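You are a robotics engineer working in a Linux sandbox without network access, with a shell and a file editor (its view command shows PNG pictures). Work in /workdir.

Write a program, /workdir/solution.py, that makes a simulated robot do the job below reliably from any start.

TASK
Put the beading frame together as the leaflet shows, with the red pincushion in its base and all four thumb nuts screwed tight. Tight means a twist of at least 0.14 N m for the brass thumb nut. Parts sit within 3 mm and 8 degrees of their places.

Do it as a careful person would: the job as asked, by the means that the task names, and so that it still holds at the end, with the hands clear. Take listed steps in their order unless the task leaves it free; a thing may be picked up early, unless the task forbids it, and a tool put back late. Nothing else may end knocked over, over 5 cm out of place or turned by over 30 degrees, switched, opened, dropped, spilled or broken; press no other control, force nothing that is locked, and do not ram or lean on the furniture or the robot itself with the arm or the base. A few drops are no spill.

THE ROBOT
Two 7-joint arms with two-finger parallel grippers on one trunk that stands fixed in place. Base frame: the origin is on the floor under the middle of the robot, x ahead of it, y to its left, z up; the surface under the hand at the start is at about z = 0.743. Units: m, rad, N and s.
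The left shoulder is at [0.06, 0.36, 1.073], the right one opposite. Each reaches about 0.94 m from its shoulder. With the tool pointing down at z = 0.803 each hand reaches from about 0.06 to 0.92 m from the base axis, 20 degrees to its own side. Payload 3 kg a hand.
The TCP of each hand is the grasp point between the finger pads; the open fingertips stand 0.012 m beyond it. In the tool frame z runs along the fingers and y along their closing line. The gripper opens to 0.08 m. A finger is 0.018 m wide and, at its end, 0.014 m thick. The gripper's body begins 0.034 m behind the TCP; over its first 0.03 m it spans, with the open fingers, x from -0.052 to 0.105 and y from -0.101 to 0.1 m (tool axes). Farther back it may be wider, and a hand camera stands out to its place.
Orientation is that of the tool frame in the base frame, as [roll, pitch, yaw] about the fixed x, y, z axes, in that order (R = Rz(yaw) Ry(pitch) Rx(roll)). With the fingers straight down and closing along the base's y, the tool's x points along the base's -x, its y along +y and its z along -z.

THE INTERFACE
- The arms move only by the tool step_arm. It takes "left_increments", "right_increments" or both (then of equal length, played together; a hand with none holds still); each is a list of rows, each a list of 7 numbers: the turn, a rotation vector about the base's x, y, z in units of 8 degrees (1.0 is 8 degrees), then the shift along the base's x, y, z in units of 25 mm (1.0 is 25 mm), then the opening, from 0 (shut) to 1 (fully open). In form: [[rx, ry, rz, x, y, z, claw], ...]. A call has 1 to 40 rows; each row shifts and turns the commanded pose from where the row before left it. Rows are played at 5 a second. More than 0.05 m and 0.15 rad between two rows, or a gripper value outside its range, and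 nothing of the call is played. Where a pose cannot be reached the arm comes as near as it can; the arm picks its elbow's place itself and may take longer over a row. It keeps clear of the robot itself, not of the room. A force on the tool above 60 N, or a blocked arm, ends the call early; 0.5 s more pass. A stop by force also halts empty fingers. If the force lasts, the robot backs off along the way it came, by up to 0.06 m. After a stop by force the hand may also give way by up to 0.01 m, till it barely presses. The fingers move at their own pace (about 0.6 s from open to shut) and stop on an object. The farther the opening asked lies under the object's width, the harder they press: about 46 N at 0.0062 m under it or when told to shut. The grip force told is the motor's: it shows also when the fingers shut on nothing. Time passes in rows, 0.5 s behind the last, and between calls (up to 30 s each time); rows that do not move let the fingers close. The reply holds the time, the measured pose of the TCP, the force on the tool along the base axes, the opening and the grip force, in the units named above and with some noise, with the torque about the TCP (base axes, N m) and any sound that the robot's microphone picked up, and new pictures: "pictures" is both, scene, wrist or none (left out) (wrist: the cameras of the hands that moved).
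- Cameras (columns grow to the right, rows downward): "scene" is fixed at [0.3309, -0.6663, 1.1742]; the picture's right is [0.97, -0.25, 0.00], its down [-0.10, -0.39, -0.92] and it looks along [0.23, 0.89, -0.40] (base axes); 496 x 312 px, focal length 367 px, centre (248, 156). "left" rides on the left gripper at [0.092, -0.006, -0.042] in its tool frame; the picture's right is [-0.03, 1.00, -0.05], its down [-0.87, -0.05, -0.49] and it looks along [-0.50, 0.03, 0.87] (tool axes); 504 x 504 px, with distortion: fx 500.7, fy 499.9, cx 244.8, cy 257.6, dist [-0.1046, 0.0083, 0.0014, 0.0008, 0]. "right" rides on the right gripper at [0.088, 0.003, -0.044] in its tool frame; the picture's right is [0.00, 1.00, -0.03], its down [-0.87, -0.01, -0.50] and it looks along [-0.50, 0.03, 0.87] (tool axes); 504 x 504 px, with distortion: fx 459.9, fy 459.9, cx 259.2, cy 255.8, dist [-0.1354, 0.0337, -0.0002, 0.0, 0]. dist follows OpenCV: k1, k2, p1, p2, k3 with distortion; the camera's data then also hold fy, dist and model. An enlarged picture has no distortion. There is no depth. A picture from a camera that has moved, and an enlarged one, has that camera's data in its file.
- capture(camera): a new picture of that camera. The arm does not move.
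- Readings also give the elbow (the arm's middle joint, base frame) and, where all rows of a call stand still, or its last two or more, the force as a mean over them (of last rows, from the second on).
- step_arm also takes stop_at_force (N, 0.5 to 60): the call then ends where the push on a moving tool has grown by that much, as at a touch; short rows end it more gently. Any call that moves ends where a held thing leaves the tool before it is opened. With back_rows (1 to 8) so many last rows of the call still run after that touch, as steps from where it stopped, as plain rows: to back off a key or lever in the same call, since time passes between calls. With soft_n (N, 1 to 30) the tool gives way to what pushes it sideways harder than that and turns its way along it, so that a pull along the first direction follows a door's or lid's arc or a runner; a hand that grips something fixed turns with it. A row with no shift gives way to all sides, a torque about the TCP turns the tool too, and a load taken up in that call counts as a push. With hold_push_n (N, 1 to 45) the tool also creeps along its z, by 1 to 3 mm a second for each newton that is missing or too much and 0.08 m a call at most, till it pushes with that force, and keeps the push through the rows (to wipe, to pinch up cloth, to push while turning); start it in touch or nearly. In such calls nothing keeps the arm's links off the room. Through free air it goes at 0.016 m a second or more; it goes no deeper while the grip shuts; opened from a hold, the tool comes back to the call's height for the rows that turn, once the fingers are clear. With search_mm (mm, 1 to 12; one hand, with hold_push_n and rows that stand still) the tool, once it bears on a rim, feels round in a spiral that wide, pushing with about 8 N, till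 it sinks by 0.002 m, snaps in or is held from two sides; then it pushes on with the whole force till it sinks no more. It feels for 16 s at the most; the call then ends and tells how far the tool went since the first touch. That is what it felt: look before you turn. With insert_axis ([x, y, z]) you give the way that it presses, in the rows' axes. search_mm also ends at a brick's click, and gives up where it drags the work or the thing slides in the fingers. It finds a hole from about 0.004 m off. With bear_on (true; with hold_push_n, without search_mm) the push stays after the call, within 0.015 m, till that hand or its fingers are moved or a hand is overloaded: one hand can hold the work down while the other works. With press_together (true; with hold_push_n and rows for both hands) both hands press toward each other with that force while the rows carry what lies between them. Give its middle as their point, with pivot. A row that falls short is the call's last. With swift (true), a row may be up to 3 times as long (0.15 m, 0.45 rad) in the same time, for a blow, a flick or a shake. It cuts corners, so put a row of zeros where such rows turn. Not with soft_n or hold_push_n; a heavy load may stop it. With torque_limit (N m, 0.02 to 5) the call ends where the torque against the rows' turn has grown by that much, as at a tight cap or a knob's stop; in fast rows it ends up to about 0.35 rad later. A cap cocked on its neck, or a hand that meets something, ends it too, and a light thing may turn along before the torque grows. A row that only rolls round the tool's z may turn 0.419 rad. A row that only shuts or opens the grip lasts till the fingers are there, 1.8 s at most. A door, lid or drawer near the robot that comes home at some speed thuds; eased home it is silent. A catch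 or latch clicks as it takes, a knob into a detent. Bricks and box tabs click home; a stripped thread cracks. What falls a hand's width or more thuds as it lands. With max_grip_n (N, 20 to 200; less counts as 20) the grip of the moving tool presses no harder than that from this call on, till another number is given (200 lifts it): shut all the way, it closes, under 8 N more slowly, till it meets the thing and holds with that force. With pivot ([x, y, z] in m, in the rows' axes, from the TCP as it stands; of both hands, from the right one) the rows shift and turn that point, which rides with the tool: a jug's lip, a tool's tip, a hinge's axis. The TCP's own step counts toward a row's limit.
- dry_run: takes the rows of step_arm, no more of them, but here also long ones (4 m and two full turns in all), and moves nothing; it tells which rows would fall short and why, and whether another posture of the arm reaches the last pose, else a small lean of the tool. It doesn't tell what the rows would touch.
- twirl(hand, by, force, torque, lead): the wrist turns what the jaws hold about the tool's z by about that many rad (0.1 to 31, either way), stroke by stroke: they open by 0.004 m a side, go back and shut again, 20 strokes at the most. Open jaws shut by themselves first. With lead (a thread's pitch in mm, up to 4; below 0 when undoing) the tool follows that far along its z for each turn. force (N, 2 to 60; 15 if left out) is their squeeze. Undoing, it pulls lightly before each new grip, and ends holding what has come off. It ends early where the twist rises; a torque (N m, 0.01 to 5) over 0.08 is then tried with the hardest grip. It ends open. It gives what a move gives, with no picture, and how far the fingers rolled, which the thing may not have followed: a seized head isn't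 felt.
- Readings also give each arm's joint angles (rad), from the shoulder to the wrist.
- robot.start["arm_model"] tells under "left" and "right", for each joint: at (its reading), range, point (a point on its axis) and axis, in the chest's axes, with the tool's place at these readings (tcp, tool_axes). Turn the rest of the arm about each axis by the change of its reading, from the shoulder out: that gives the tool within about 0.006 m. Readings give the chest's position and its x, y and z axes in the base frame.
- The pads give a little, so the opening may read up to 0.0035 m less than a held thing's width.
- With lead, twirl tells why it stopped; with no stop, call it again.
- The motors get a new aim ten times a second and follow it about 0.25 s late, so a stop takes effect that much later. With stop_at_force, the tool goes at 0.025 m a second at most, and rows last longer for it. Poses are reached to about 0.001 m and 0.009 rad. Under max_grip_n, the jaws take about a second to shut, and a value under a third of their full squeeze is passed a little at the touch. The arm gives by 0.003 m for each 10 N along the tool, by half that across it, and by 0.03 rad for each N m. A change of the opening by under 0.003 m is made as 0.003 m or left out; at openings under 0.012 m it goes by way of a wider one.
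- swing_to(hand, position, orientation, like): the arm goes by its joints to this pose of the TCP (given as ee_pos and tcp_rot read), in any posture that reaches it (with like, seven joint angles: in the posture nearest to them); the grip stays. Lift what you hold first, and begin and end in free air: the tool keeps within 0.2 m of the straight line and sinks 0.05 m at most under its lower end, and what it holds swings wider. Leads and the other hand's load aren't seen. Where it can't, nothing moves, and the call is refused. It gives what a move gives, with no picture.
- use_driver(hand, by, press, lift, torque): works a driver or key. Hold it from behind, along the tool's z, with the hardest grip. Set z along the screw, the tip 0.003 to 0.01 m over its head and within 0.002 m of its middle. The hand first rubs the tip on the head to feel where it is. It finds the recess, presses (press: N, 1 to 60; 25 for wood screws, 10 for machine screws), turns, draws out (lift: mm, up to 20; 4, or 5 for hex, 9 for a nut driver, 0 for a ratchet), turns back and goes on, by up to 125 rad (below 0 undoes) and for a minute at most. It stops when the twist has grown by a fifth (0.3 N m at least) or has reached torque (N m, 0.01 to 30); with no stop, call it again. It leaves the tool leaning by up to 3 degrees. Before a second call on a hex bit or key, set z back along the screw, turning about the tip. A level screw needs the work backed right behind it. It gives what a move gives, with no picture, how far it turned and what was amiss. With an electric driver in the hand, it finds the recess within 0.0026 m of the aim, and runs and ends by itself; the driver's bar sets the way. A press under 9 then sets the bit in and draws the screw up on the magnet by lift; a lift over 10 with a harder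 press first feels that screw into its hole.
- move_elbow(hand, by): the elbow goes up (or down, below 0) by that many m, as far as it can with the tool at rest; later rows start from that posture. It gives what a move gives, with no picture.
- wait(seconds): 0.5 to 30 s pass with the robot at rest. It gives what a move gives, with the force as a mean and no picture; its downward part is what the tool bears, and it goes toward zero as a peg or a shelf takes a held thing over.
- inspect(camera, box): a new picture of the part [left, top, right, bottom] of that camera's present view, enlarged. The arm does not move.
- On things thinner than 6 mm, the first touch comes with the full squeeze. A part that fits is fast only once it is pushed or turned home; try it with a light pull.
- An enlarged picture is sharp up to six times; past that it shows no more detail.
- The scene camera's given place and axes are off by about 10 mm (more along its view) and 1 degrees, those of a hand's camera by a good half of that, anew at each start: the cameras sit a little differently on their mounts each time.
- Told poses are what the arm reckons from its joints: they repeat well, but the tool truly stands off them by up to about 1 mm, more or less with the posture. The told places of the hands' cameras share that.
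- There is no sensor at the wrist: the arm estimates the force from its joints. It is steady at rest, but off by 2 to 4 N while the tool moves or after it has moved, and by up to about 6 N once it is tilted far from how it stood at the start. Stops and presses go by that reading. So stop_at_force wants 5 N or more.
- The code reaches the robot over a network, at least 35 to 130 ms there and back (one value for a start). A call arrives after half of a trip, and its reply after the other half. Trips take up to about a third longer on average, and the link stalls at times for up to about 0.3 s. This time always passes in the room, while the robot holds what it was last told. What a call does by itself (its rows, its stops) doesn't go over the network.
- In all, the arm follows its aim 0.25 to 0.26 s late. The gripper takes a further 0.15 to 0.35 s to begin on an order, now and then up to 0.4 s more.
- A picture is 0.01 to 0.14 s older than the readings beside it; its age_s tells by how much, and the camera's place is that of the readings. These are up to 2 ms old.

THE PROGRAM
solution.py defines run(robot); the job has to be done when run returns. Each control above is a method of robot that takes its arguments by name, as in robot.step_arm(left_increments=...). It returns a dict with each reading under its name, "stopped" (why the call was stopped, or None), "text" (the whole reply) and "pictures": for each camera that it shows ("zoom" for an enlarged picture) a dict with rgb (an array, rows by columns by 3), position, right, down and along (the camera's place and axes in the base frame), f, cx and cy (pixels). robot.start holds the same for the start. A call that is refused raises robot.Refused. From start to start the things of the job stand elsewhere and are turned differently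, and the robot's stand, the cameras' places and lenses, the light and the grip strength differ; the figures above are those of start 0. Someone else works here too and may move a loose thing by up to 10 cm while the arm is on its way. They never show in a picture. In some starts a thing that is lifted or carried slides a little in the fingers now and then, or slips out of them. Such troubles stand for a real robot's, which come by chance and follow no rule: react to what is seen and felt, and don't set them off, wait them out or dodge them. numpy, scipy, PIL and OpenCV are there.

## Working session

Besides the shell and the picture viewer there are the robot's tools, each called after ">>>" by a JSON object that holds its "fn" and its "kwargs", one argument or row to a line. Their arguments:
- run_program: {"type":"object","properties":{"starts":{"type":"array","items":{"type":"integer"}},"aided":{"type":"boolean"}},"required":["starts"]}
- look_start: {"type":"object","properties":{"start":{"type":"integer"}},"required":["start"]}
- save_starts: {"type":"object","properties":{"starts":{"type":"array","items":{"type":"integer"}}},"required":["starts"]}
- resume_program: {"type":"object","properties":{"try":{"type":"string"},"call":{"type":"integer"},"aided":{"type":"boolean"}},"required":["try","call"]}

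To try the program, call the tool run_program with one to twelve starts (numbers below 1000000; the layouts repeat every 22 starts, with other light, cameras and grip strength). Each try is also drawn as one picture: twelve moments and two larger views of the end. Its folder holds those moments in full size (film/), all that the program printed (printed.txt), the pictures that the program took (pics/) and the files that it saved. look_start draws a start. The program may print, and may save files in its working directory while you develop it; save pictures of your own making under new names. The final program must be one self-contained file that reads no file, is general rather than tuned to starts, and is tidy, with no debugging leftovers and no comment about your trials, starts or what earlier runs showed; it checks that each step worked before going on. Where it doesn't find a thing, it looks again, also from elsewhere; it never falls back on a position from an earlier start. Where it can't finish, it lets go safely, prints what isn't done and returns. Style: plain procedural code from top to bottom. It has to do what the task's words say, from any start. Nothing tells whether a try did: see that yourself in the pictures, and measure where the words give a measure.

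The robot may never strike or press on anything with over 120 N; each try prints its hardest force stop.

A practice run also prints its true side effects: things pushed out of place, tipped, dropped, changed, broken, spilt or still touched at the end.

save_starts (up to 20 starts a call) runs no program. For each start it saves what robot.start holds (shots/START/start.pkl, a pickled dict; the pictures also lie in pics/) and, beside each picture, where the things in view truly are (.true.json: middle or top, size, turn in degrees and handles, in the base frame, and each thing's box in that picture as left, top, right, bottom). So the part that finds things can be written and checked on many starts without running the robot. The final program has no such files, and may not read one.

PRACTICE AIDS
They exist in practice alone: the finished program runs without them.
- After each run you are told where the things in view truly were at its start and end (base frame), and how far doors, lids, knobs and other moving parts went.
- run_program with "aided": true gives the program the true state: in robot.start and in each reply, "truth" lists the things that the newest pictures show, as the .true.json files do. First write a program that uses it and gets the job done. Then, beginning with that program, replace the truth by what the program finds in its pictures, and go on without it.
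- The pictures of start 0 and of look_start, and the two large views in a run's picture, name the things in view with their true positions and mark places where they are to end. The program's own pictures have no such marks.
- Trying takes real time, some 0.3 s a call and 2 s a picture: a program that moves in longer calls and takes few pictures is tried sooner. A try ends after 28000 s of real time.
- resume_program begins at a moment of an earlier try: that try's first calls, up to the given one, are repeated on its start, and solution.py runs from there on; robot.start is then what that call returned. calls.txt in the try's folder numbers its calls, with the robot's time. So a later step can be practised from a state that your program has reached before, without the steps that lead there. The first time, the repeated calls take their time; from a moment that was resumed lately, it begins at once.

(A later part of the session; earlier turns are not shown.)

```bash
cd /workdir && cat src/30_cam.py src/40_fit.py
```

```text
# ---------------------------------------------------------------- cameras

def told_frame(picture):
    left, _, right = np.linalg.svd(np.array([picture["right"], picture["down"], picture["along"]]).T)
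    return pose(picture["position"], left @ right)


def camera_in_tool(job, hand):
    told = np.mean(job["told_mounts"][hand], axis=0)
    left, _, right = np.linalg.svd(rot_of(told))
    return pose(place_of(told), left @ right) @ job["mount_error"][hand]


def raw_pixels(job, hand, tool, points):
    """Where the points lie in the hand camera's whole picture at that tool pose."""
    lens = job["lens"][hand]
    local = apply(inverse(tool @ camera_in_tool(job, hand)), points)
    flat = local[..., :2] / np.maximum(local[..., 2:], 0.01)
    radius = np.minimum(dot(flat, flat), 1.0)[..., None]
    k1, k2 = lens.get("dist", (0, 0))[:2]
    return flat * (1 + k1 * radius + k2 * radius ** 2) * lens["f"] + [lens["cx"], lens["cy"]]


def open_pixels(job, hand, view, tool, with_load=True):
    """1 for the pixels that neither the fingers nor their load cover, else 0."""
    box = grid(*[(-1, 1)] * 3)
    aside = job["now"][hand + "_grip_width"] / 2
    blocks = [grid((-0.011, 0.011), side * np.array([aside, aside + 0.022]), (-0.034, 0.014)) for side in (-1, 1)]
    if with_load and (held := holding(job, hand)):
        blocks += [apply(held["frame"], middle + box * (half + 0.002)) for _, middle, half in job["shapes"][held["kind"]]["solids"]]
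    mask = np.ones(view["rgb"].shape[:2], np.float32)
    for block in blocks:
        cv2.fillConvexPoly(mask, cv2.convexHull(np.int32(np.clip(project(view, apply(tool, block)), -3e4, 3e4))), 0)
    return mask


def picture(job, hand, points=None, of_load=False):
    """An undistorted picture from the hand's camera, enlarged to the points if there are any."""
    if not job["at_rest"]:
        call(job, "wait", seconds=0.8)
    size = np.array(job["lens"][hand]["rgb"].shape[1::-1])
    low, side = np.zeros(2), size.min()
    if points is not None:
        pixels = np.clip(raw_pixels(job, hand, tool_pose(job, hand), points), 0, size)
        side = np.clip(np.ptp(pixels, axis=0).max(), side / 5, side)
        low = np.clip((pixels.min(0) + pixels.max(0) - side) / 2, 0, size - side)
    shot = call(job, "inspect", camera=hand, box=[int(v) for v in (*low, *(low + side))])["pictures"]["zoom"]
    told = told_frame(shot)
    job["told_mounts"][hand].append(inverse(tool_pose(job, hand)) @ told)
    view = {"rgb": np.asarray(shot["rgb"]), "hand": hand, "told": told, "frame": told @ job["mount_error"][hand],
            "f": shot["f"], "centre": np.array([shot["cx"], shot["cy"]]) - 0.5, "joints": joint_axes(job, hand)}
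    return {**view, "open": open_pixels(job, hand, view, tool_pose(job, hand), not of_load)}


def project(view, points):
    local = (points - place_of(view["frame"])) @ rot_of(view["frame"])
    return local[..., :2] / np.maximum(local[..., 2:], 1e-3) * view["f"] + view["centre"]


def on_level(view, pixels, z):
    """Where the rays through the pixels meet the height z."""
    flat = (np.asarray(pixels, float) - view["centre"]) / view["f"]
    rays = rotate(view["frame"], np.concatenate([flat, np.ones_like(flat[..., :1])], -1))
    eye = place_of(view["frame"])
    return eye + rays * (z - eye[2]) / np.minimum(rays[..., 2:], -0.05)


def in_picture(view, pixels, margin=2):
    return np.all((pixels > margin) & (pixels < np.array(view["rgb"].shape[1::-1]) - 1 - margin), axis=-1)


def shows(view, points, margin=4):
    pixels = project(view, points)
    return in_picture(view, pixels, margin) & (sample(view["open"], pixels) > 0.5)


def looking(job, hand, eye, target, roll=0.0):
    """The tool pose that puts the camera at eye, looking at the target."""
    along = unit(np.asarray(target, float) - eye)
    level = np.stack([np.cos(roll), np.sin(roll), np.zeros_like(roll)], -1)
    right = unit(np.cross(level, along))
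    frame = pose(eye, np.stack(np.broadcast_arrays(right, np.cross(along, right), along), -1))
    return frame @ inverse(camera_in_tool(job, hand))


def parked(job, hand):
    return job["aim"][hand][2, 3] > 1.45


def park(job, hand):
    """Takes the hand high up before its shoulder, out of the other arm's way."""
    if not parked(job, hand):
        (travel if "maps" in job else cruise_to)(job, hand, pose([0.45, 0.36 * SIDE[hand], 1.2], DOWN))
        move(job, hand, pose([0.31, 0.38 * SIDE[hand], 1.5], DOWN), exact=False)


def survey(job):
    """Overlapping pictures from high above, as far to each side of the base as the kit may lie."""
    views, best = [], (job["base"], None, 9.0) if "base" in job else (pose([0.68, 0, 0]), None, 0.0)
    for hand, extent in (("left", 0.33), ("right", 0.42)):
        park(job, OTHER[hand])
        park(job, hand)
        for index in range(8 if hand == "left" else 6):
            aside, farther = 0.10 + 0.07 * index, 0.6 * np.clip(best[0][0, 3] - 0.66, 0, 0.15)
            if index > 3 and (best[2] < 0.1 or aside > SIDE[hand] * best[0][1, 3] + extent):
                break
            eye_x, eye_z, target_x = (0.42, 1.30, 0.55) if index % 2 else (0.56, 1.26, 0.74)
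            eye = np.array([eye_x + farther, SIDE[hand] * aside, eye_z])
            target = [target_x + farther, SIDE[hand] * (0.03 + 0.09 * index), NOMINAL_TABLE]
            cruise_to(job, hand, within_reach(hand, looking(job, hand, eye, target), EASY_SPAN))
            views.append(picture(job, hand))
            best = max(best, spot_base(views[-1]), key=lambda found: found[2])
    return views, best[0] if best[2] > 0.1 else None


def views_round_base(job, hand, base):
    """Pictures of the base from several sides, with the hand pointing at it and rolling about its own axis."""
    target, side, views = place_of(base), SIDE[hand], []
    corners = apply(base, grid([-0.125, 0.125], [-0.095, 0.095], [0]))
    leans = grid(np.linspace(-0.8, 0.8, 17), np.linspace(-0.8, 0.8, 17), [0])
    leans = leans[length(leans) <= 0.81]
    for distance, lean, rolls in ((0.31, (0, 0), (1.4, 0, -1.5, -3)), (0.33, (0.5, -0.3), (-2.2,)),
                                  (0.42, (0.4, 0.5), (-2.8, -0.8, 1.2)), (0.33, (-0.3, 0.5), (0,))):
        options = []
        for extra in (0, 0.04, 0.08, 0.12, 0.16):
            along = unit(leans - Z)
            tips = target - (distance + extra) * along
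            tools = np.array([rolled(hand, tips, along, roll) for roll in rolls])
            lowest = tips[:, 2] - 0.1 * length(along[:, :2]) + 0.03
            misfit = length(leans[:, :2] - np.multiply(lean, [1, -side])) + 3 * extra
            misfit += 10 * np.maximum(strain(hand, tools).max(0) - 0.8, 0) + 100 * np.maximum(1.05 - np.minimum(lowest, tips[:, 2] - 0.012), 0)
            options.append((misfit.min(), tools[:, misfit.argmin()]))
        for tool in min(options, key=lambda option: option[0])[1]:
            cruise_to(job, hand, tool)
            views.append(picture(job, hand, corners))
    return views


def new_job(robot):
    job = {"robot": robot, "now": dict(robot.start), "lens": dict(robot.start["pictures"]), "at_rest": True, "held": None,
           "mount_error": {hand: np.eye(4) for hand in HANDS}, "opening": {hand: FULL_OPENING for hand in HANDS},
           "wall": (shoulder("left") + 0.2 * Y, Y)}
    job["aim"] = {hand: tool_pose(job, hand) for hand in HANDS}
    job["told_mounts"] = {hand: [inverse(job["aim"][hand]) @ told_frame(job["lens"][hand])] for hand in HANDS}
    return job


# ---------------------------------------------------------------- fitting shapes to the edges in pictures

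MIX = np.float32([[1 / 3, 1 / 3, 1 / 3], [1.3, -1.3, 0], [0.5, 0.5, -1]])


def shades(view, blur):
    """Brightness and two colour differences, blurred by about that many pixels."""
    level = int(np.clip(np.round(2 * np.log2(max(blur, 0.1) / 0.7)), 0, 7))
    cache = view.setdefault("shades", {})
    if level not in cache:
        cache[level] = cv2.GaussianBlur(cv2.transform(np.float32(view["rgb"]), MIX), (0, 0), 0.7 * 2 ** (level / 2))
    return cache[level]


def sample(image, pixels):
    flat = pixels.reshape(-1, 2).astype(np.float32)
    rows = np.resize(flat, (len(flat) // 1024 + 1, 1024, 2))
    values = cv2.remap(image, rows, None, cv2.INTER_LINEAR, borderMode=cv2.BORDER_REPLICATE)
    return values.reshape((-1,) + image.shape[2:])[:len(flat)].reshape(pixels.shape[:-1] + image.shape[2:])


def hidden(points, eye, solids):
    """Whether the solids block the way from the points to the eye."""
    ways = np.multiply.outer(np.geomspace(1.2 * MM, 0.12, 26), unit(eye - points))
    return (distance_to(solids, points + ways) < -0.2 * MM).any(0)


def visible_edges(shape, frame, eye):
    """Edge samples that face the eye: their places, their sideways directions as seen from there, their kinds."""
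    eye = apply(inverse(frame), eye)
    sight = unit(eye - shape["points"])
    first, second = (dot(normal, sight) for normal in shape["normals"])
    keep = np.flatnonzero(np.where(shape["kinds"] == OUTLINE, first * second < 0, np.maximum(first, second) > 0.1))
    keep = keep[~hidden(shape["points"][keep], eye, shape["solids"])]
    across = np.where((shape["kinds"] == OUTLINE)[:, None], sum(shape["normals"]), np.cross(shape["directions"], sight))
    across = unit(across - dot(across, sight)[:, None] * sight)
    corner = sum(shape["normals"])
    out = np.where((first * second < 0)[:, None], across * np.sign(dot(across, corner))[:, None], unit(corner))
    points = shape["points"] + (shape["kinds"] == ROUNDED)[:, None] * ROUNDING * (out - corner)
    return apply(frame, points[keep]), rotate(frame, across[keep]), shape["kinds"][keep]


def measure_edges(view, points, across, kinds, reach):
    """How far sideways of each sample the picture shows an edge, and how plainly (0 to 1)."""
    pixel = np.median(length(points - place_of(view["frame"]))) / view["f"]
    reach = max(reach, 1.5 * pixel)
    blur = max(0.7 * pixel, reach / 7)
    offsets = np.linspace(-1.2, 1.2, 25) * reach
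    along = unit(np.cross(across, points - place_of(view["frame"])))[:, None] * blur
    line = points[:, None] + across[:, None] * offsets[:, None]
    image = shades(view, blur / pixel)
    step = across[:, None] * blur
    a, b, c, d = (sample(image, project(view, line + i * step + j * along)) for i in (-1, 1) for j in (-1, 1))
    change, drift = (c + d - a - b) / 2, (b + d - a - c) / 2
    strength = np.where((kinds == RIM)[:, None], change[..., 0], length(change)) - 0.7 * length(drift)
    before, middle, after = strength[:, :-2], strength[:, 1:-1], strength[:, 2:]
    plain = np.where((middle >= before) & (middle > after), np.maximum(middle, 0), 0)
    plain = plain ** 2 / (plain ** 2 + 7.0 ** 2)
    best = np.arange(len(points)), (plain * np.maximum(middle, 0) ** 0.25 * np.exp(-(offsets[1:-1] / reach) ** 2)).argmax(1)
    fine = (after[best] - before[best]) / np.maximum(2 * (2 * middle[best] - before[best] - after[best]), 1e-6)
    return offsets[1:-1][best[1]] + np.clip(fine, -0.5, 0.5) * 0.1 * reach, plain[best], pixel


def collect_edges(views, shape, frame, reach, covers=()):
    """Per view: (view, places, sideways directions, offsets, plainness, pixel size) of the shape's edges."""
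    found = []
    for view in views:
        eye = place_of(view["frame"])
        points, across, kinds = visible_edges(shape, frame, eye)
        keep = shows(view, points)
        for solids, where in covers:
            keep[keep] = ~hidden(apply(inverse(where), points[keep]), apply(inverse(where), eye), solids)
        if keep.sum() > 5:
            found.append((view, points[keep], across[keep], *measure_edges(view, points[keep], across[keep], kinds[keep], reach)))
    return found


def robust_step(rows, offsets, weights, noise, slack, drift):
    """Least squares that discounts outliers and keeps drift + step within about slack."""
    step = np.zeros(rows.shape[1])
    for widen in (3, 2, 1, 1):
        trust = weights / noise ** 2 / (1 + ((offsets - rows @ step) / (widen * noise)) ** 2) ** 2 / 6
        step = np.linalg.solve(rows.T @ (rows * trust[:, None]) + np.diag(slack ** -2.0),
                               rows.T @ (trust * offsets) - drift / slack ** 2)
    return step


def motion_rows(points, across, frame):
    """How a turn and shift of the frame, in its own axes, moves each point sideways."""
    return np.c_[np.cross(points - place_of(frame), across) @ rot_of(frame), across @ rot_of(frame)]


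def fit(views, shape, guess, reaches, slack, covers=(), pivot=np.eye(4)):
    """Refines a pose, by about slack in the pivot's axes. Gives it and the share of edges that the pictures confirm."""
    frame, drift = guess, np.zeros(6)
    for reach in reaches:
        found = collect_edges(views, shape, frame, reach * MM, covers)
        if not found:
            return guess, 0.0
        points, across, offsets, plain = (np.concatenate([edges[k] for edges in found]) for k in (1, 2, 3, 4))
        noise = np.concatenate([np.full(len(edges[1]), max(0.3 * reach * MM, 0.5 * edges[5])) for edges in found])
        rows = motion_rows(points, across, frame @ pivot)
        step = robust_step(rows, offsets, plain, noise, np.asarray(slack), drift)
        frame, drift = nudged(frame @ pivot, step) @ inverse(pivot), drift + step
    return frame, float(np.mean(plain * np.exp(-0.5 * ((offsets - rows @ step) / (1.3 * noise)) ** 2)))


def peaks(image, spacing, count):
    rows, columns = np.nonzero(image == ndimage.maximum_filter(image, spacing))
    order = np.argsort(-image[rows, columns])[:count]
    return rows[order], columns[order]


def dark_spots(view, width, z, count=40):
    """Places of the small dark spots in a picture, taken to lie at height z, and their contrast."""
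    blur = 0.3 * width * view["f"] * -view["frame"][2, 2] / (view["frame"][2, 3] - z)
    light = cv2.GaussianBlur(np.log(view["rgb"].astype(np.float32).mean(-1) + 12), (0, 0), 0.6 * blur)
    size = 2 * int(2.8 * blur + 1) + 1
    depth = cv2.morphologyEx(light, cv2.MORPH_BLACKHAT, np.ones((size, size), np.uint8))
    for line in (np.ones((1, size)), np.ones((size, 1)), np.eye(size), np.eye(size)[::-1]):
        depth = np.minimum(depth, cv2.morphologyEx(light, cv2.MORPH_BLACKHAT, line.astype(np.uint8)))
    depth = cv2.GaussianBlur(depth, (0, 0), blur)
    rows, columns = peaks(depth, size, count)
    return on_level(view, np.c_[columns, rows], z), depth[rows, columns]


def spot_base(view):
    """A rough pose of the base from the pattern of its five sockets in one picture, and how plain that is."""
    spots, contrast = dark_spots(view, 12.5 * MM, NOMINAL_TABLE + 25 * MM)
    half_angle = np.arctan2(65, 95)
    best = None, None, 0.0
    for (middle, centre), (_, corner) in itertools.permutations(enumerate(spots), 2):
        arm = corner - centre
        if 0.092 < length(arm) < 0.135:
            other = turn(-2 * half_angle * Z) @ arm
            gaps = length(spots - (centre + np.array([arm, -arm, other, -other]))[:, None])
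            members = [middle, *gaps.argmin(1)]
            score = np.sort(contrast[members])[:3].mean() * np.exp(-(gaps.min(1).max() / 0.006) ** 2)
            if score > best[2]:
                best = pose(centre, turn((np.arctan2(arm[1], arm[0]) - half_angle) * Z)), length(arm) / 0.1151, score
    return best


def sight_sockets(view, base, scale):
    """Which of the base's sockets a picture shows, and where they are in the camera's frame."""
    sockets = np.array([hole[1] for hole in DRAWINGS["base"]["holes"]]) * MM * scale
    spots, contrast = dark_spots(view, 12.5 * MM, base[2, 3])
    misses = spots - apply(base, sockets)[:, None]
    merit = contrast * np.exp(-(length(misses) / 0.025) ** 2)
    seen = (merit.max(1) > 0.05) & in_picture(view, project(view, spots[merit.argmax(1)]), 15)
    if seen.sum() < 3:
        return None
    pixels = project(view, spots[merit.argmax(1)][seen])
    change = least_squares(lambda c: np.r_[(project(view, apply(nudged(base, c), sockets[seen])) - pixels).ravel(), 30 * c],
                           np.zeros(6)).x
    frame, score = fit([dict(view)], rims_only(make_shape(DRAWINGS["base"], scale)), nudged(base, change), (3, 2, 1, 1), [0.05] * 6)
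    return (seen, apply(inverse(view["frame"]) @ frame, sockets[seen])) if score > 0.55 else None


def calibrate(job, views, base):
    """Finds how both hand cameras truly sit, the base's pose and the kit's scale from pictures of the base."""
    sockets, scale = np.array([hole[1] for hole in DRAWINGS["base"]["holes"]]) * MM, 0.965
    sightings = [(view, *found) for view in views if (found := sight_sockets(view, base, scale))]
    if any(sum(view["hand"] == hand for view, *_ in sightings) < 5 for hand in HANDS):
        return False
    errors = {hand: np.eye(4) for hand in HANDS}
    # Unknowns: the base and its scale, each hand's camera mount and joint offsets, and a little jitter per picture.
    slack = np.r_[1e-6, 1e-6, [0.05] * 5, np.tile([0.02] * 6 + [0.0015] * 6, 2),
                  np.tile([0.0002] * 3 + [0.0001] * 3, len(sightings))]
    for noise in (20, 5, 3, 2, 2):
        rows, offsets = [], []
        for index, (view, seen, local) in enumerate(sightings):
            camera, first = view["told"] @ errors[view["hand"]], 7 + 12 * HANDS.index(view["hand"])
            points = apply(base, sockets[seen] * scale)
            for axis in rot_of(camera).T[:2]:
                across = unit(np.cross(rotate(camera, local), axis))
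                block = np.zeros((len(points), len(slack)))
                block[:, :7] = np.c_[motion_rows(points, across, base), dot(points - place_of(base), across)]
                for column in (first, 31 + 6 * index):
                    block[:, column:column + 6] = -motion_rows(points, across, camera)
                for joint, (direction, pivot) in enumerate(view["joints"][:6]):
                    block[:, first + 6 + joint] = -dot(np.cross(direction, points - pivot), across)
                rows.append(block)
                offsets.append(dot(apply(camera, local) - points, across))
        step = robust_step(np.vstack(rows), np.concatenate(offsets), 5000.0, noise * MM, slack, 0)
        errors = {hand: nudged(errors[hand], step[7 + 12 * k:13 + 12 * k]) for k, hand in enumerate(HANDS)}
        base, scale = nudged(base, step[:6]), scale * (1 + step[6])
    for view in views:
        view["frame"] = view["told"] @ errors[view["hand"]]
    job.update(mount_error=errors, base=base, scale=scale, table=base[2, 3] - 26 * MM * scale,
               shapes={kind: make_shape(drawing, scale, skin=True) for kind, drawing in DRAWINGS.items()})
    return True


def only(shape, keep):
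    """The shape with some of its edge samples."""
    return {**shape, **{key: shape[key][keep] for key in ("points", "directions", "kinds")},
            "normals": tuple(normal[keep] for normal in shape["normals"])}


def rims_only(shape):
    return only(shape, shape["kinds"] == RIM)
```

```bash
cd /workdir && cat src/50_relief.py src/55_find.py
```

```text
# ---------------------------------------------------------------- the heights of everything on the table

def new_area(corner, size, cell):
    """A grid of cells on the table, with the homography from (column, row) to (x, y)."""
    return {"corner": np.asarray(corner), "cell": cell, "counts": tuple(int(round(side / cell)) for side in size),
            "mapping": np.array([[0, cell, corner[0]], [cell, 0, corner[1]], [0, 0, 1]])}


def cell_places(area):
    return np.moveaxis(np.indices(area["counts"]), 0, -1) * area["cell"] + area["corner"]


def warped(image, mapping, counts, how=cv2.INTER_LINEAR):
    return cv2.warpPerspective(image, mapping, counts[1::-1], flags=how | cv2.WARP_INVERSE_MAP)


def at_height(places, z):
    return np.concatenate([places[..., :2], np.broadcast_to(np.asarray(z)[..., None], places.shape[:-1] + (1,))], -1)


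def level_mapping(view, z, shrink=1):
    """The homography from (x, y) at height z to the pixels of the shrunk picture."""
    centre = (view["centre"] + 0.5) / shrink - 0.5
    lens = np.array([[view["f"] / shrink, 0, centre[0]], [0, view["f"] / shrink, centre[1]], [0, 0, 1]])
    return lens @ rot_of(view["frame"]).T @ np.c_[X, Y, z * Z - place_of(view["frame"])]


def surface_heights(view, others, table, top):
    """Per pixel of the shrunk picture: the height at which the other pictures match it best, and whether they do."""
    above = view["frame"][2, 3] - table
    nearness = np.r_[np.arange(0.36, 0.9, 0.03), np.arange(1, 1 / max(1 - top / above, 0.3), 8 / view["f"])]
    levels, costs = table + above - above / nearness, []
    for z in levels:
        back, misfits = inverse(level_mapping(view, z, 3)), []
        for other in others:
            seen = warped(other["small"], level_mapping(other, z, 3) @ back, view["small"].shape)
            change = seen - view["small"]
            broad = cv2.blur(change, (9, 9))
            misfit = abs(change - broad) + 0.5 * np.maximum(abs(broad) - np.float32([0.12, 0.06, 0.08, 0]), 0)
            misfit = np.minimum(cv2.transform(misfit, np.float32([[1, 1, 1, 0]])), 0.25)
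            misfits.append(np.where(seen[..., 3] > 0.99, cv2.blur(misfit, (5, 5)), np.float32(0.09)))
        cost = np.sort(misfits, axis=0)[:3].mean(0)
        costs.append(0.6 * cost + 0.4 * cv2.blur(cost, (13, 13)) + 0.004 * (abs(z - table) > 1e-4))
    return np.float32(np.dstack([levels[np.argmin(costs, axis=0)], (np.min(costs, axis=0) < 0.085) * view["small"][..., 3]]))


def measure_relief(views, area, table, top):
    """The area with the heights of what stands on it. What no picture shows to be free counts as taken."""
    for view in views:
        shrunk = cv2.resize(np.float32(view["rgb"]), None, fx=1 / 3, fy=1 / 3, interpolation=cv2.INTER_AREA)
        view["small"] = np.dstack([cv2.GaussianBlur(np.log(shrunk + 20) @ MIX.T, (0, 0), 0.7), cv2.erode(cv2.resize(view["open"], shrunk.shape[1::-1]), np.ones((9, 9)))])
    even_out(views, at_height(cell_places(area)[::3, ::3], table))
    levels, step = np.linspace(top / 30, top, 30, retstep=True)
    free, taken = np.zeros((2, len(levels), *area["counts"]), np.float32)
    for view in views:
        others = sorted(views, key=lambda other: length(place_of(other["frame"]) - place_of(view["frame"])))[1:8]
        surface = surface_heights(view, others, table, top)
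        for index, level in enumerate(levels):
            mapping = level_mapping(view, table + level, 3) @ area["mapping"]
            height, sure = cv2.split(warped(surface, mapping, area["counts"], cv2.INTER_NEAREST))
            over = (table + level - height) / step
            free[index] += sure * (over > 0.5)
            taken[index] += sure * (over <= 0.5) * np.where(over > -3, 1, 0.15)
    solid = (taken > free) & (taken >= 2)
    unseen = np.cumprod(free <= taken, axis=0) > 0
    heights = ndimage.median_filter(((solid | unseen) * levels[:, None, None]).max(0), 3)
    return {**area, "heights": table + heights}


def even_out(views, places):
    """Takes the differences of exposure and colour cast out of the shrunk pictures."""
    pixels = [project(view, places) for view in views]
    shades_seen = [sample(view["small"], (where + 0.5) / 3 - 0.5)[..., :3] for view, where in zip(views, pixels)]
    inside = [in_picture(view, where) for view, where in zip(views, pixels)]
    rows, gaps = [np.ones(len(views))], [np.zeros(3)]
    for a, b in itertools.combinations(range(len(views)), 2):
        if (both := inside[a] & inside[b]).sum() > 200:
            rows.append(np.eye(len(views))[a] - np.eye(len(views))[b])
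            gaps.append(np.median((shades_seen[a] - shades_seen[b])[both], axis=0))
    for view, cast in zip(views, np.linalg.lstsq(np.array(rows), np.array(gaps), rcond=None)[0]):
        view["small"][..., :3] -= cast


# ---------------------------------------------------------------- finding the parts

# The ways a part can rest: its turn from upright in degrees, and the number of headings worth trying.
RESTS = {"cushion": [(0, 1), (67, 16), (90, 16), (180, 1)], "leg": [(0, 24), (90, 60)], "slat": [(0, 120), (90, 120)],
         "roller": [(0, 180), (90, 180)], "base": [(0, 240)],
         "nut": [(0, 1), (180, 1), (90, 16), (40, 12), (140, 12)]}
# How far a fit may turn (rad) and shift (m) a part from its guess, in the part's own axes.
SLACK = {kind: (*turns, 0.005, 0.005, 0.005) for kind, turns in (
    ("cushion", (0.04, 0.12, 0.01)), ("leg", (0.05, 0.05, 0.3)), ("slat", (0.05, 0.1, 0.1)),
    ("roller", (0.3, 0.1, 0.1)), ("nut", (0.1, 0.1, 0.01)), ("base", (1e-6, 1e-6, 0.05)))}
COUNTS = {"cushion": 1, "leg": 4, "slat": 2, "roller": 2, "nut": 4}
# How many turns about its own z leave a part looking the same; round parts are given 24.
FOLDS = {"cushion": 24, "leg": 4, "slat": 2, "roller": 2, "nut": 24, "base": 2}


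def resting(shape, rot, place):
    """The pose in which the shape, so turned, stands on the place with its main body over it."""
    lowest = (shape["points"] @ rot[2]).min()
    return pose(place - (rot @ shape["solids"][0][1]) * [1, 1, 0] - lowest * Z, rot)


def middle_of(job, part):
    return apply(part["frame"], job["shapes"][part["kind"]]["solids"][0][1])


def edge_spectra(views, area, table, levels):
    """Per level, the Fourier transform of the edges that the pictures share there, as doubled angles."""
    total = [np.zeros((*area["counts"], 3), np.float32) for _ in levels]
    for view in views:
        to_picture = level_mapping(view, table, 1) @ area["mapping"]
        blur = 0.6 * area["cell"] * view["f"] / (view["frame"][2, 3] - table)
        flat = warped(shades(dict(view), blur), to_picture, area["counts"])
        valid = cv2.erode(warped(view["open"], to_picture, area["counts"]), np.ones((5, 5)))
        slope = cv2.Sobel(flat, -1, 0, 1) / 4 + 1j * cv2.Sobel(flat, -1, 1, 0) / 4
        edge = (slope ** 2).sum(-1) / ((abs(slope) ** 2).sum(-1) + 14.0 ** 2) * valid
        field = np.float32(np.dstack([edge.real, edge.imag, valid]))
        for layer, z in zip(total, levels):
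            layer += warped(field, inverse(to_picture) @ level_mapping(view, z, 1) @ area["mapping"], area["counts"])
    for index, layer in enumerate(total):
        total[index] = fft2((layer[..., 0] + 1j * layer[..., 1]) / (layer[..., 2] + np.float32(0.5)))
    return total


def match_outline(shape, rots, spectra, area, table, levels):
    """Poses in which the outline of the shape, as seen from above, best matches the shared edges."""
    best, source = np.zeros(area["counts"], np.float32), np.zeros(area["counts"], int)
    frames = []
    for rot in rots:
        frame = resting(shape, rot, table * Z)
        points, across, _ = visible_edges(shape, frame, np.array([0.01, 0.02, 50]))
        level = abs(points[:, 2] - np.quantile(points[:, 2], 0.3)) < 0.009
        points, across = points[level], across[level]
        stencil, cells = np.zeros(area["counts"], np.complex64), points[:, :2] / area["cell"]
        for corner in grid([0, 1], [0, 1]):
            near = np.floor(cells).astype(int) + corner
            np.add.at(stencil, tuple((near % area["counts"]).T),
                      np.prod(1 - abs(cells - near), axis=1) * (across[:, 0] + 1j * across[:, 1]) ** 2 / len(points))
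        stencil = np.conj(fft2(stencil))
        for spectrum, rise in zip(spectra, levels - np.median(points[:, 2])):
            if -0.003 < rise < 0.032:
                score = ifft2(spectrum * stencil).real
                source[score > best] = len(frames)
                best = np.maximum(best, score)
                frames.append(shifted(frame, rise * Z))
    return [(best[cell], shifted(frames[source[cell]], at_height(area["corner"] + np.multiply(cell, area["cell"]), 0)))
            for cell in zip(*peaks(best, 9, 150))]


def match_studs(job, views, area):
    """Poses of legs that would stand under the thin upright steel things in the pictures."""
    total, count = np.zeros((2, *area["counts"]), np.float32)
    for view in views:
        size = 2 * int(0.007 * view["f"] / (view["frame"][2, 3] - job["table"] - 0.1)) + 1
        yellow = cv2.GaussianBlur(np.log(np.float32(view["rgb"]) + 20) @ MIX[2], (0, 0), size / 12)
        steel = np.minimum(cv2.morphologyEx(yellow, cv2.MORPH_BLACKHAT, np.ones((size, size))), 0.25)
        for rise in (0.084, 0.09, 0.096, 0.102):
            mapping = level_mapping(view, job["table"] + rise * job["scale"]) @ area["mapping"]
            total += warped(steel * view["open"], mapping, area["counts"])
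            count += warped(view["open"], mapping, area["counts"])
    places = cell_places(area)[peaks(total / (count + 3), 11, 12)]
    return [pose(at_height(place, job["table"] + 0.02 * job["scale"]), turn(heading * DEG * Z)) for place in places for heading in (0, 30, 60)]


def redness(view):
    if "redness" not in view:
        red, green, blue = cv2.split(np.log(np.float32(view["rgb"]) + 10))
        view["redness"] = np.clip((red - green - 0.5 * abs(green - blue) - 0.35) / 0.3, 0, 1) * view["open"]
    return view["redness"]


def match_red(job, views, area):
    """The middles of the round red things that the pictures share."""
    rises, scores = np.array([0.015, 0.025, 0.035, 0.047]), []
    for rise in rises:
        total = sum(warped(np.dstack([redness(view), view["open"]]), level_mapping(view, job["table"] + rise) @ area["mapping"], area["counts"])
                    for view in views)
        share = total[..., 0] / (total[..., 1] + 0.5)
        scores.append(cv2.GaussianBlur(share, (0, 0), 6) - 1.3 * cv2.GaussianBlur(share, (0, 0), 15))
    best, level = np.max(scores, axis=0), np.argmax(scores, axis=0)
    return [at_height(cell_places(area)[cell], job["table"] + rises[level[cell]]) for cell in zip(*peaks(best, 21, 12)) if best[cell] > 0.06]


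def red_middle(views, place):
    """Where the lines of sight to the middles of the red patches round the place meet."""
    for _ in range(3):
        sums, pull = 0.02 * np.eye(3), 0.02 * place
        for view in views:
            eye, red = place_of(view["frame"]), redness(view)
            pixels = np.argwhere(red > 0.5)[:, ::-1]
            pixels = pixels[length(pixels - project(view, place)) < 0.03 * view["f"] / length(place - eye)]
            if len(pixels) > 20:
                sight = unit(on_level(view, (pixels.min(0) + pixels.max(0) + 2 * pixels.mean(0)) / 4, place[2]) - eye)
                sums, pull = sums + np.eye(3) - np.outer(sight, sight), pull + eye - dot(eye, sight) * sight
        place = np.linalg.solve(sums, pull)
    return place


def red_match(views, shape, frame):
    """From 0 to 1: how well the red in the pictures covers the pincushion's ball and nothing else round it."""
    both, either = 0.0, 1.0
    for view in views:
        eye, middle = apply(inverse(frame), place_of(view["frame"])), shape["solids"][0][1]
        rays = unit(middle + rotate(inverse(frame) @ view["frame"], grid(*[np.linspace(-0.033, 0.033, 20)] * 2, [0])) - eye)
        points = eye + rays * (length(middle - eye) + np.linspace(-0.04, 0.015, 23))[:, None, None]
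        ball, wood = (distance_to(solids, points) < 0 for solids in (shape["solids"][:1], shape["solids"][1:]))
        ends = apply(frame, points[-1])
        expected, seen = (ball > np.cumsum(wood, axis=0)).any(0), sample(redness(view), project(view, ends)) > 0.5
        covered = 0.35 * (ball.any(0) & ~expected & ~seen)
        both += ((expected & seen) + covered)[shows(view, ends)].sum()
        either += ((expected | seen) + covered)[shows(view, ends)].sum()
    return float(np.clip((both / either - 0.35) / 0.35, 0, 1))


def colour_match(views, kind, shape, frame):
    """From 0 to 1: how well the pictures show the colour of that kind of part at the pose."""
    if kind == "cushion":
        return red_match(views, shape, frame)
    _, middle, half = shape["solids"][0]
    points = apply(frame, middle + grid(*[(-0.6, 0.6)] * 3) * half)
    seen = [sample(view["rgb"], pixels)[in_picture(view, pixels)] for view in views for pixels in [project(view, points)]]
    red, green, blue = np.vstack(seen + [np.zeros((1, 3))]).T + 5.0
    if kind == "nut":
        fits = (green > 1.7 * blue) & (red > 0.95 * green) & (red < 2.3 * green) | (np.minimum(red, green) > 215)
    elif kind == "roller":
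        fits = (red < 1.35 * green) & (green < 1.25 * red) & (green < 1.8 * blue) & (blue < 1.25 * green) & (green > 45)
    elif kind == "base":
        fits = red > 0.9 * green
    else:
        fits = (red > green) & (green > 1.08 * blue) & (red < 2.2 * green) & (red > 45)
    return min(1.0, 1.8 * fits.mean())


def views_of(views, place, count=5):
    """The pictures that show the place from nearest."""
    showing = [view for view in views if shows(view, place, 12)]
    return sorted(showing, key=lambda view: length(place_of(view["frame"]) - place))[:count]


def search(job, views, kinds, corner, size):
    """Sightings of parts of those kinds in that region of the table, the most convincing first."""
    area, table = new_area(corner, size, 2 * MM), job["table"]
    levels = table + np.arange(0.008, 0.09, 0.005)
    spectra, sightings = edge_spectra(views, area, table, levels), []
    for place in match_red(job, views, area) if "cushion" in kinds else ():
        if len(near := views_of(views, place, 4)) > 1:
            sightings.append(dict(zip(("frame", "score"), examine(job, near, "cushion", pose(place - 0.019 * Z))), kind="cushion"))
    for kind in [kind for kind in kinds if kind != "cushion"]:
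        shape = job["shapes"][kind]
        guesses = match_studs(job, views, area) if kind == "leg" else []
        for tilt, headings in RESTS[kind]:
            same = FOLDS[kind] if tilt == 0 or kind in ("slat", "roller") else 1
            rots = turn(np.arange(0, 1 / same, 1 / headings)[:, None] * 2 * np.pi * Z) @ turn(tilt * DEG * X)
            matches = [(score * colour_match(views_of(views, place_of(frame)), kind, shape, frame), frame)
                       for score, frame in match_outline(shape, rots, spectra, area, table, levels)]
            guesses += [frame for _, frame in sorted(matches, key=lambda match: -match[0])[:COUNTS.get(kind, 0) + 6]]
        for guess in guesses:
            near = views_of(views, place_of(guess))
            frame, score = fit(near, shape, guess, (6, 5, 4, 3, 2, 2), SLACK[kind])
            likelihood = 0.88 if kind == "nut" and frame[2, 2] < 0.95 else 1.0
            sightings.append({"kind": kind, "frame": frame, "score": likelihood * score * colour_match(near, kind, shape, frame)})
    return sorted(sightings, key=lambda sighting: -sighting["score"])


def overlaps(job, part, other):
    """Whether two parts would take up the same room."""
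    for one, two in ((part, other), (other, part)):
        _, middle, half = job["shapes"][one["kind"]]["solids"][0]
        core = middle + grid(*(np.linspace(-1, 1, 9) * (size - 0.003) for size in half)) * 0.85
        if (distance_to(job["shapes"][two["kind"]]["solids"], apply(inverse(two["frame"]) @ one["frame"], core)) < 0).any():
            return True
    return False


def distinct(job, sightings, known):
    """The sightings that collide neither with a known part nor with a more convincing sighting."""
    kept = []
    for sighting in sightings:
        if not any(overlaps(job, sighting, other) for other in known + kept):
            kept.append(sighting)
    return kept




def levelled(job, kind, frame):
    """A round part's pose with a level x axis, and exactly upright or upside down where it nearly is."""
    if FOLDS[kind] < 24:
        return frame
    axis, middle = frame[:3, 2], job["shapes"][kind]["solids"][0][1]
    tilt = np.arccos(np.round(axis[2]) if abs(axis[2]) > 0.97 else axis[2])
    rot = turn(np.arctan2(axis[0], -axis[1]) * Z) @ turn(tilt * X)
    return pose(apply(frame, middle) - rot @ middle, rot)


def mark_bonus(job, views, kind, frame):
    """Positive where a nut's hole or the pincushion's green button shows as the pose has it, else negative."""
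    shape = job["shapes"][kind]
    if kind == "nut":
        facing = [view for view in views if dot(unit(place_of(frame) - place_of(view["frame"])), frame[:3, 2]) > 0.3]
        return 0.6 * (fit(facing, rims_only(shape), frame, (1, 0.7), [0.001] * 6)[1] - 0.3) if facing else 0.0
    if kind == "cushion":
        button = apply(frame, shape["solids"][-1][1] + ring(8) * 0.003)
        colours = np.vstack([np.float32(sample(view["rgb"], project(view, button))) for view in views])
        return 0.2 * np.mean(colours[:, 1] > colours[:, 0])
    return 0.0


def examine(job, views, kind, guess):
    """The exact pose of a part in close pictures, and how well they confirm it. Tries the ways it may lie."""
    shape = job["shapes"][kind]
    middle = shape["solids"][0][1]
    guesses = [guess]
    if FOLDS[kind] == 24:
        rots = [turn(heading * Z) @ turn(tilt * DEG * X) for tilt, count in RESTS[kind]
                for heading in np.arange(count) * 2 * np.pi / count]
        place = red_middle(views, apply(guess, middle)) if kind == "cushion" else apply(guess, middle)
        guesses += [resting(shape, rot, at_height(place, max(job["table"], place[2] + ((shape["points"] - middle) @ rot[2]).min()))) for rot in rots]
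    elif kind == "roller":
        guesses += [guess @ pose(rot=turn(roll * DEG * X)) for roll in range(20, 180, 20)]
    rough = sorted((fit(views, shape, frame, (7, 5, 3, 2, 1.5), SLACK[kind]) for frame in guesses), key=lambda found: -found[1])
    guesses = [frame for frame, _ in rough[:5]]
    if kind == "nut":
        guesses += [frame @ pose(middle, turn(np.pi * X)) for frame in guesses]
    fine = [fit(views, shape, frame, (3, 2, 1.5, 1, 0.7, 0.7), SLACK[kind]) for frame in guesses]
    frame, score = max(fine, key=lambda found: found[1] + mark_bonus(job, views, kind, found[0]))
    if FOLDS[kind] == 24:
        frame, score = fit(views, shape, levelled(job, kind, frame), (2, 1.5, 1, 0.7), [1e-6] * 3 + [0.003] * 3)
    return frame, score * colour_match(views, kind, shape, frame)
```

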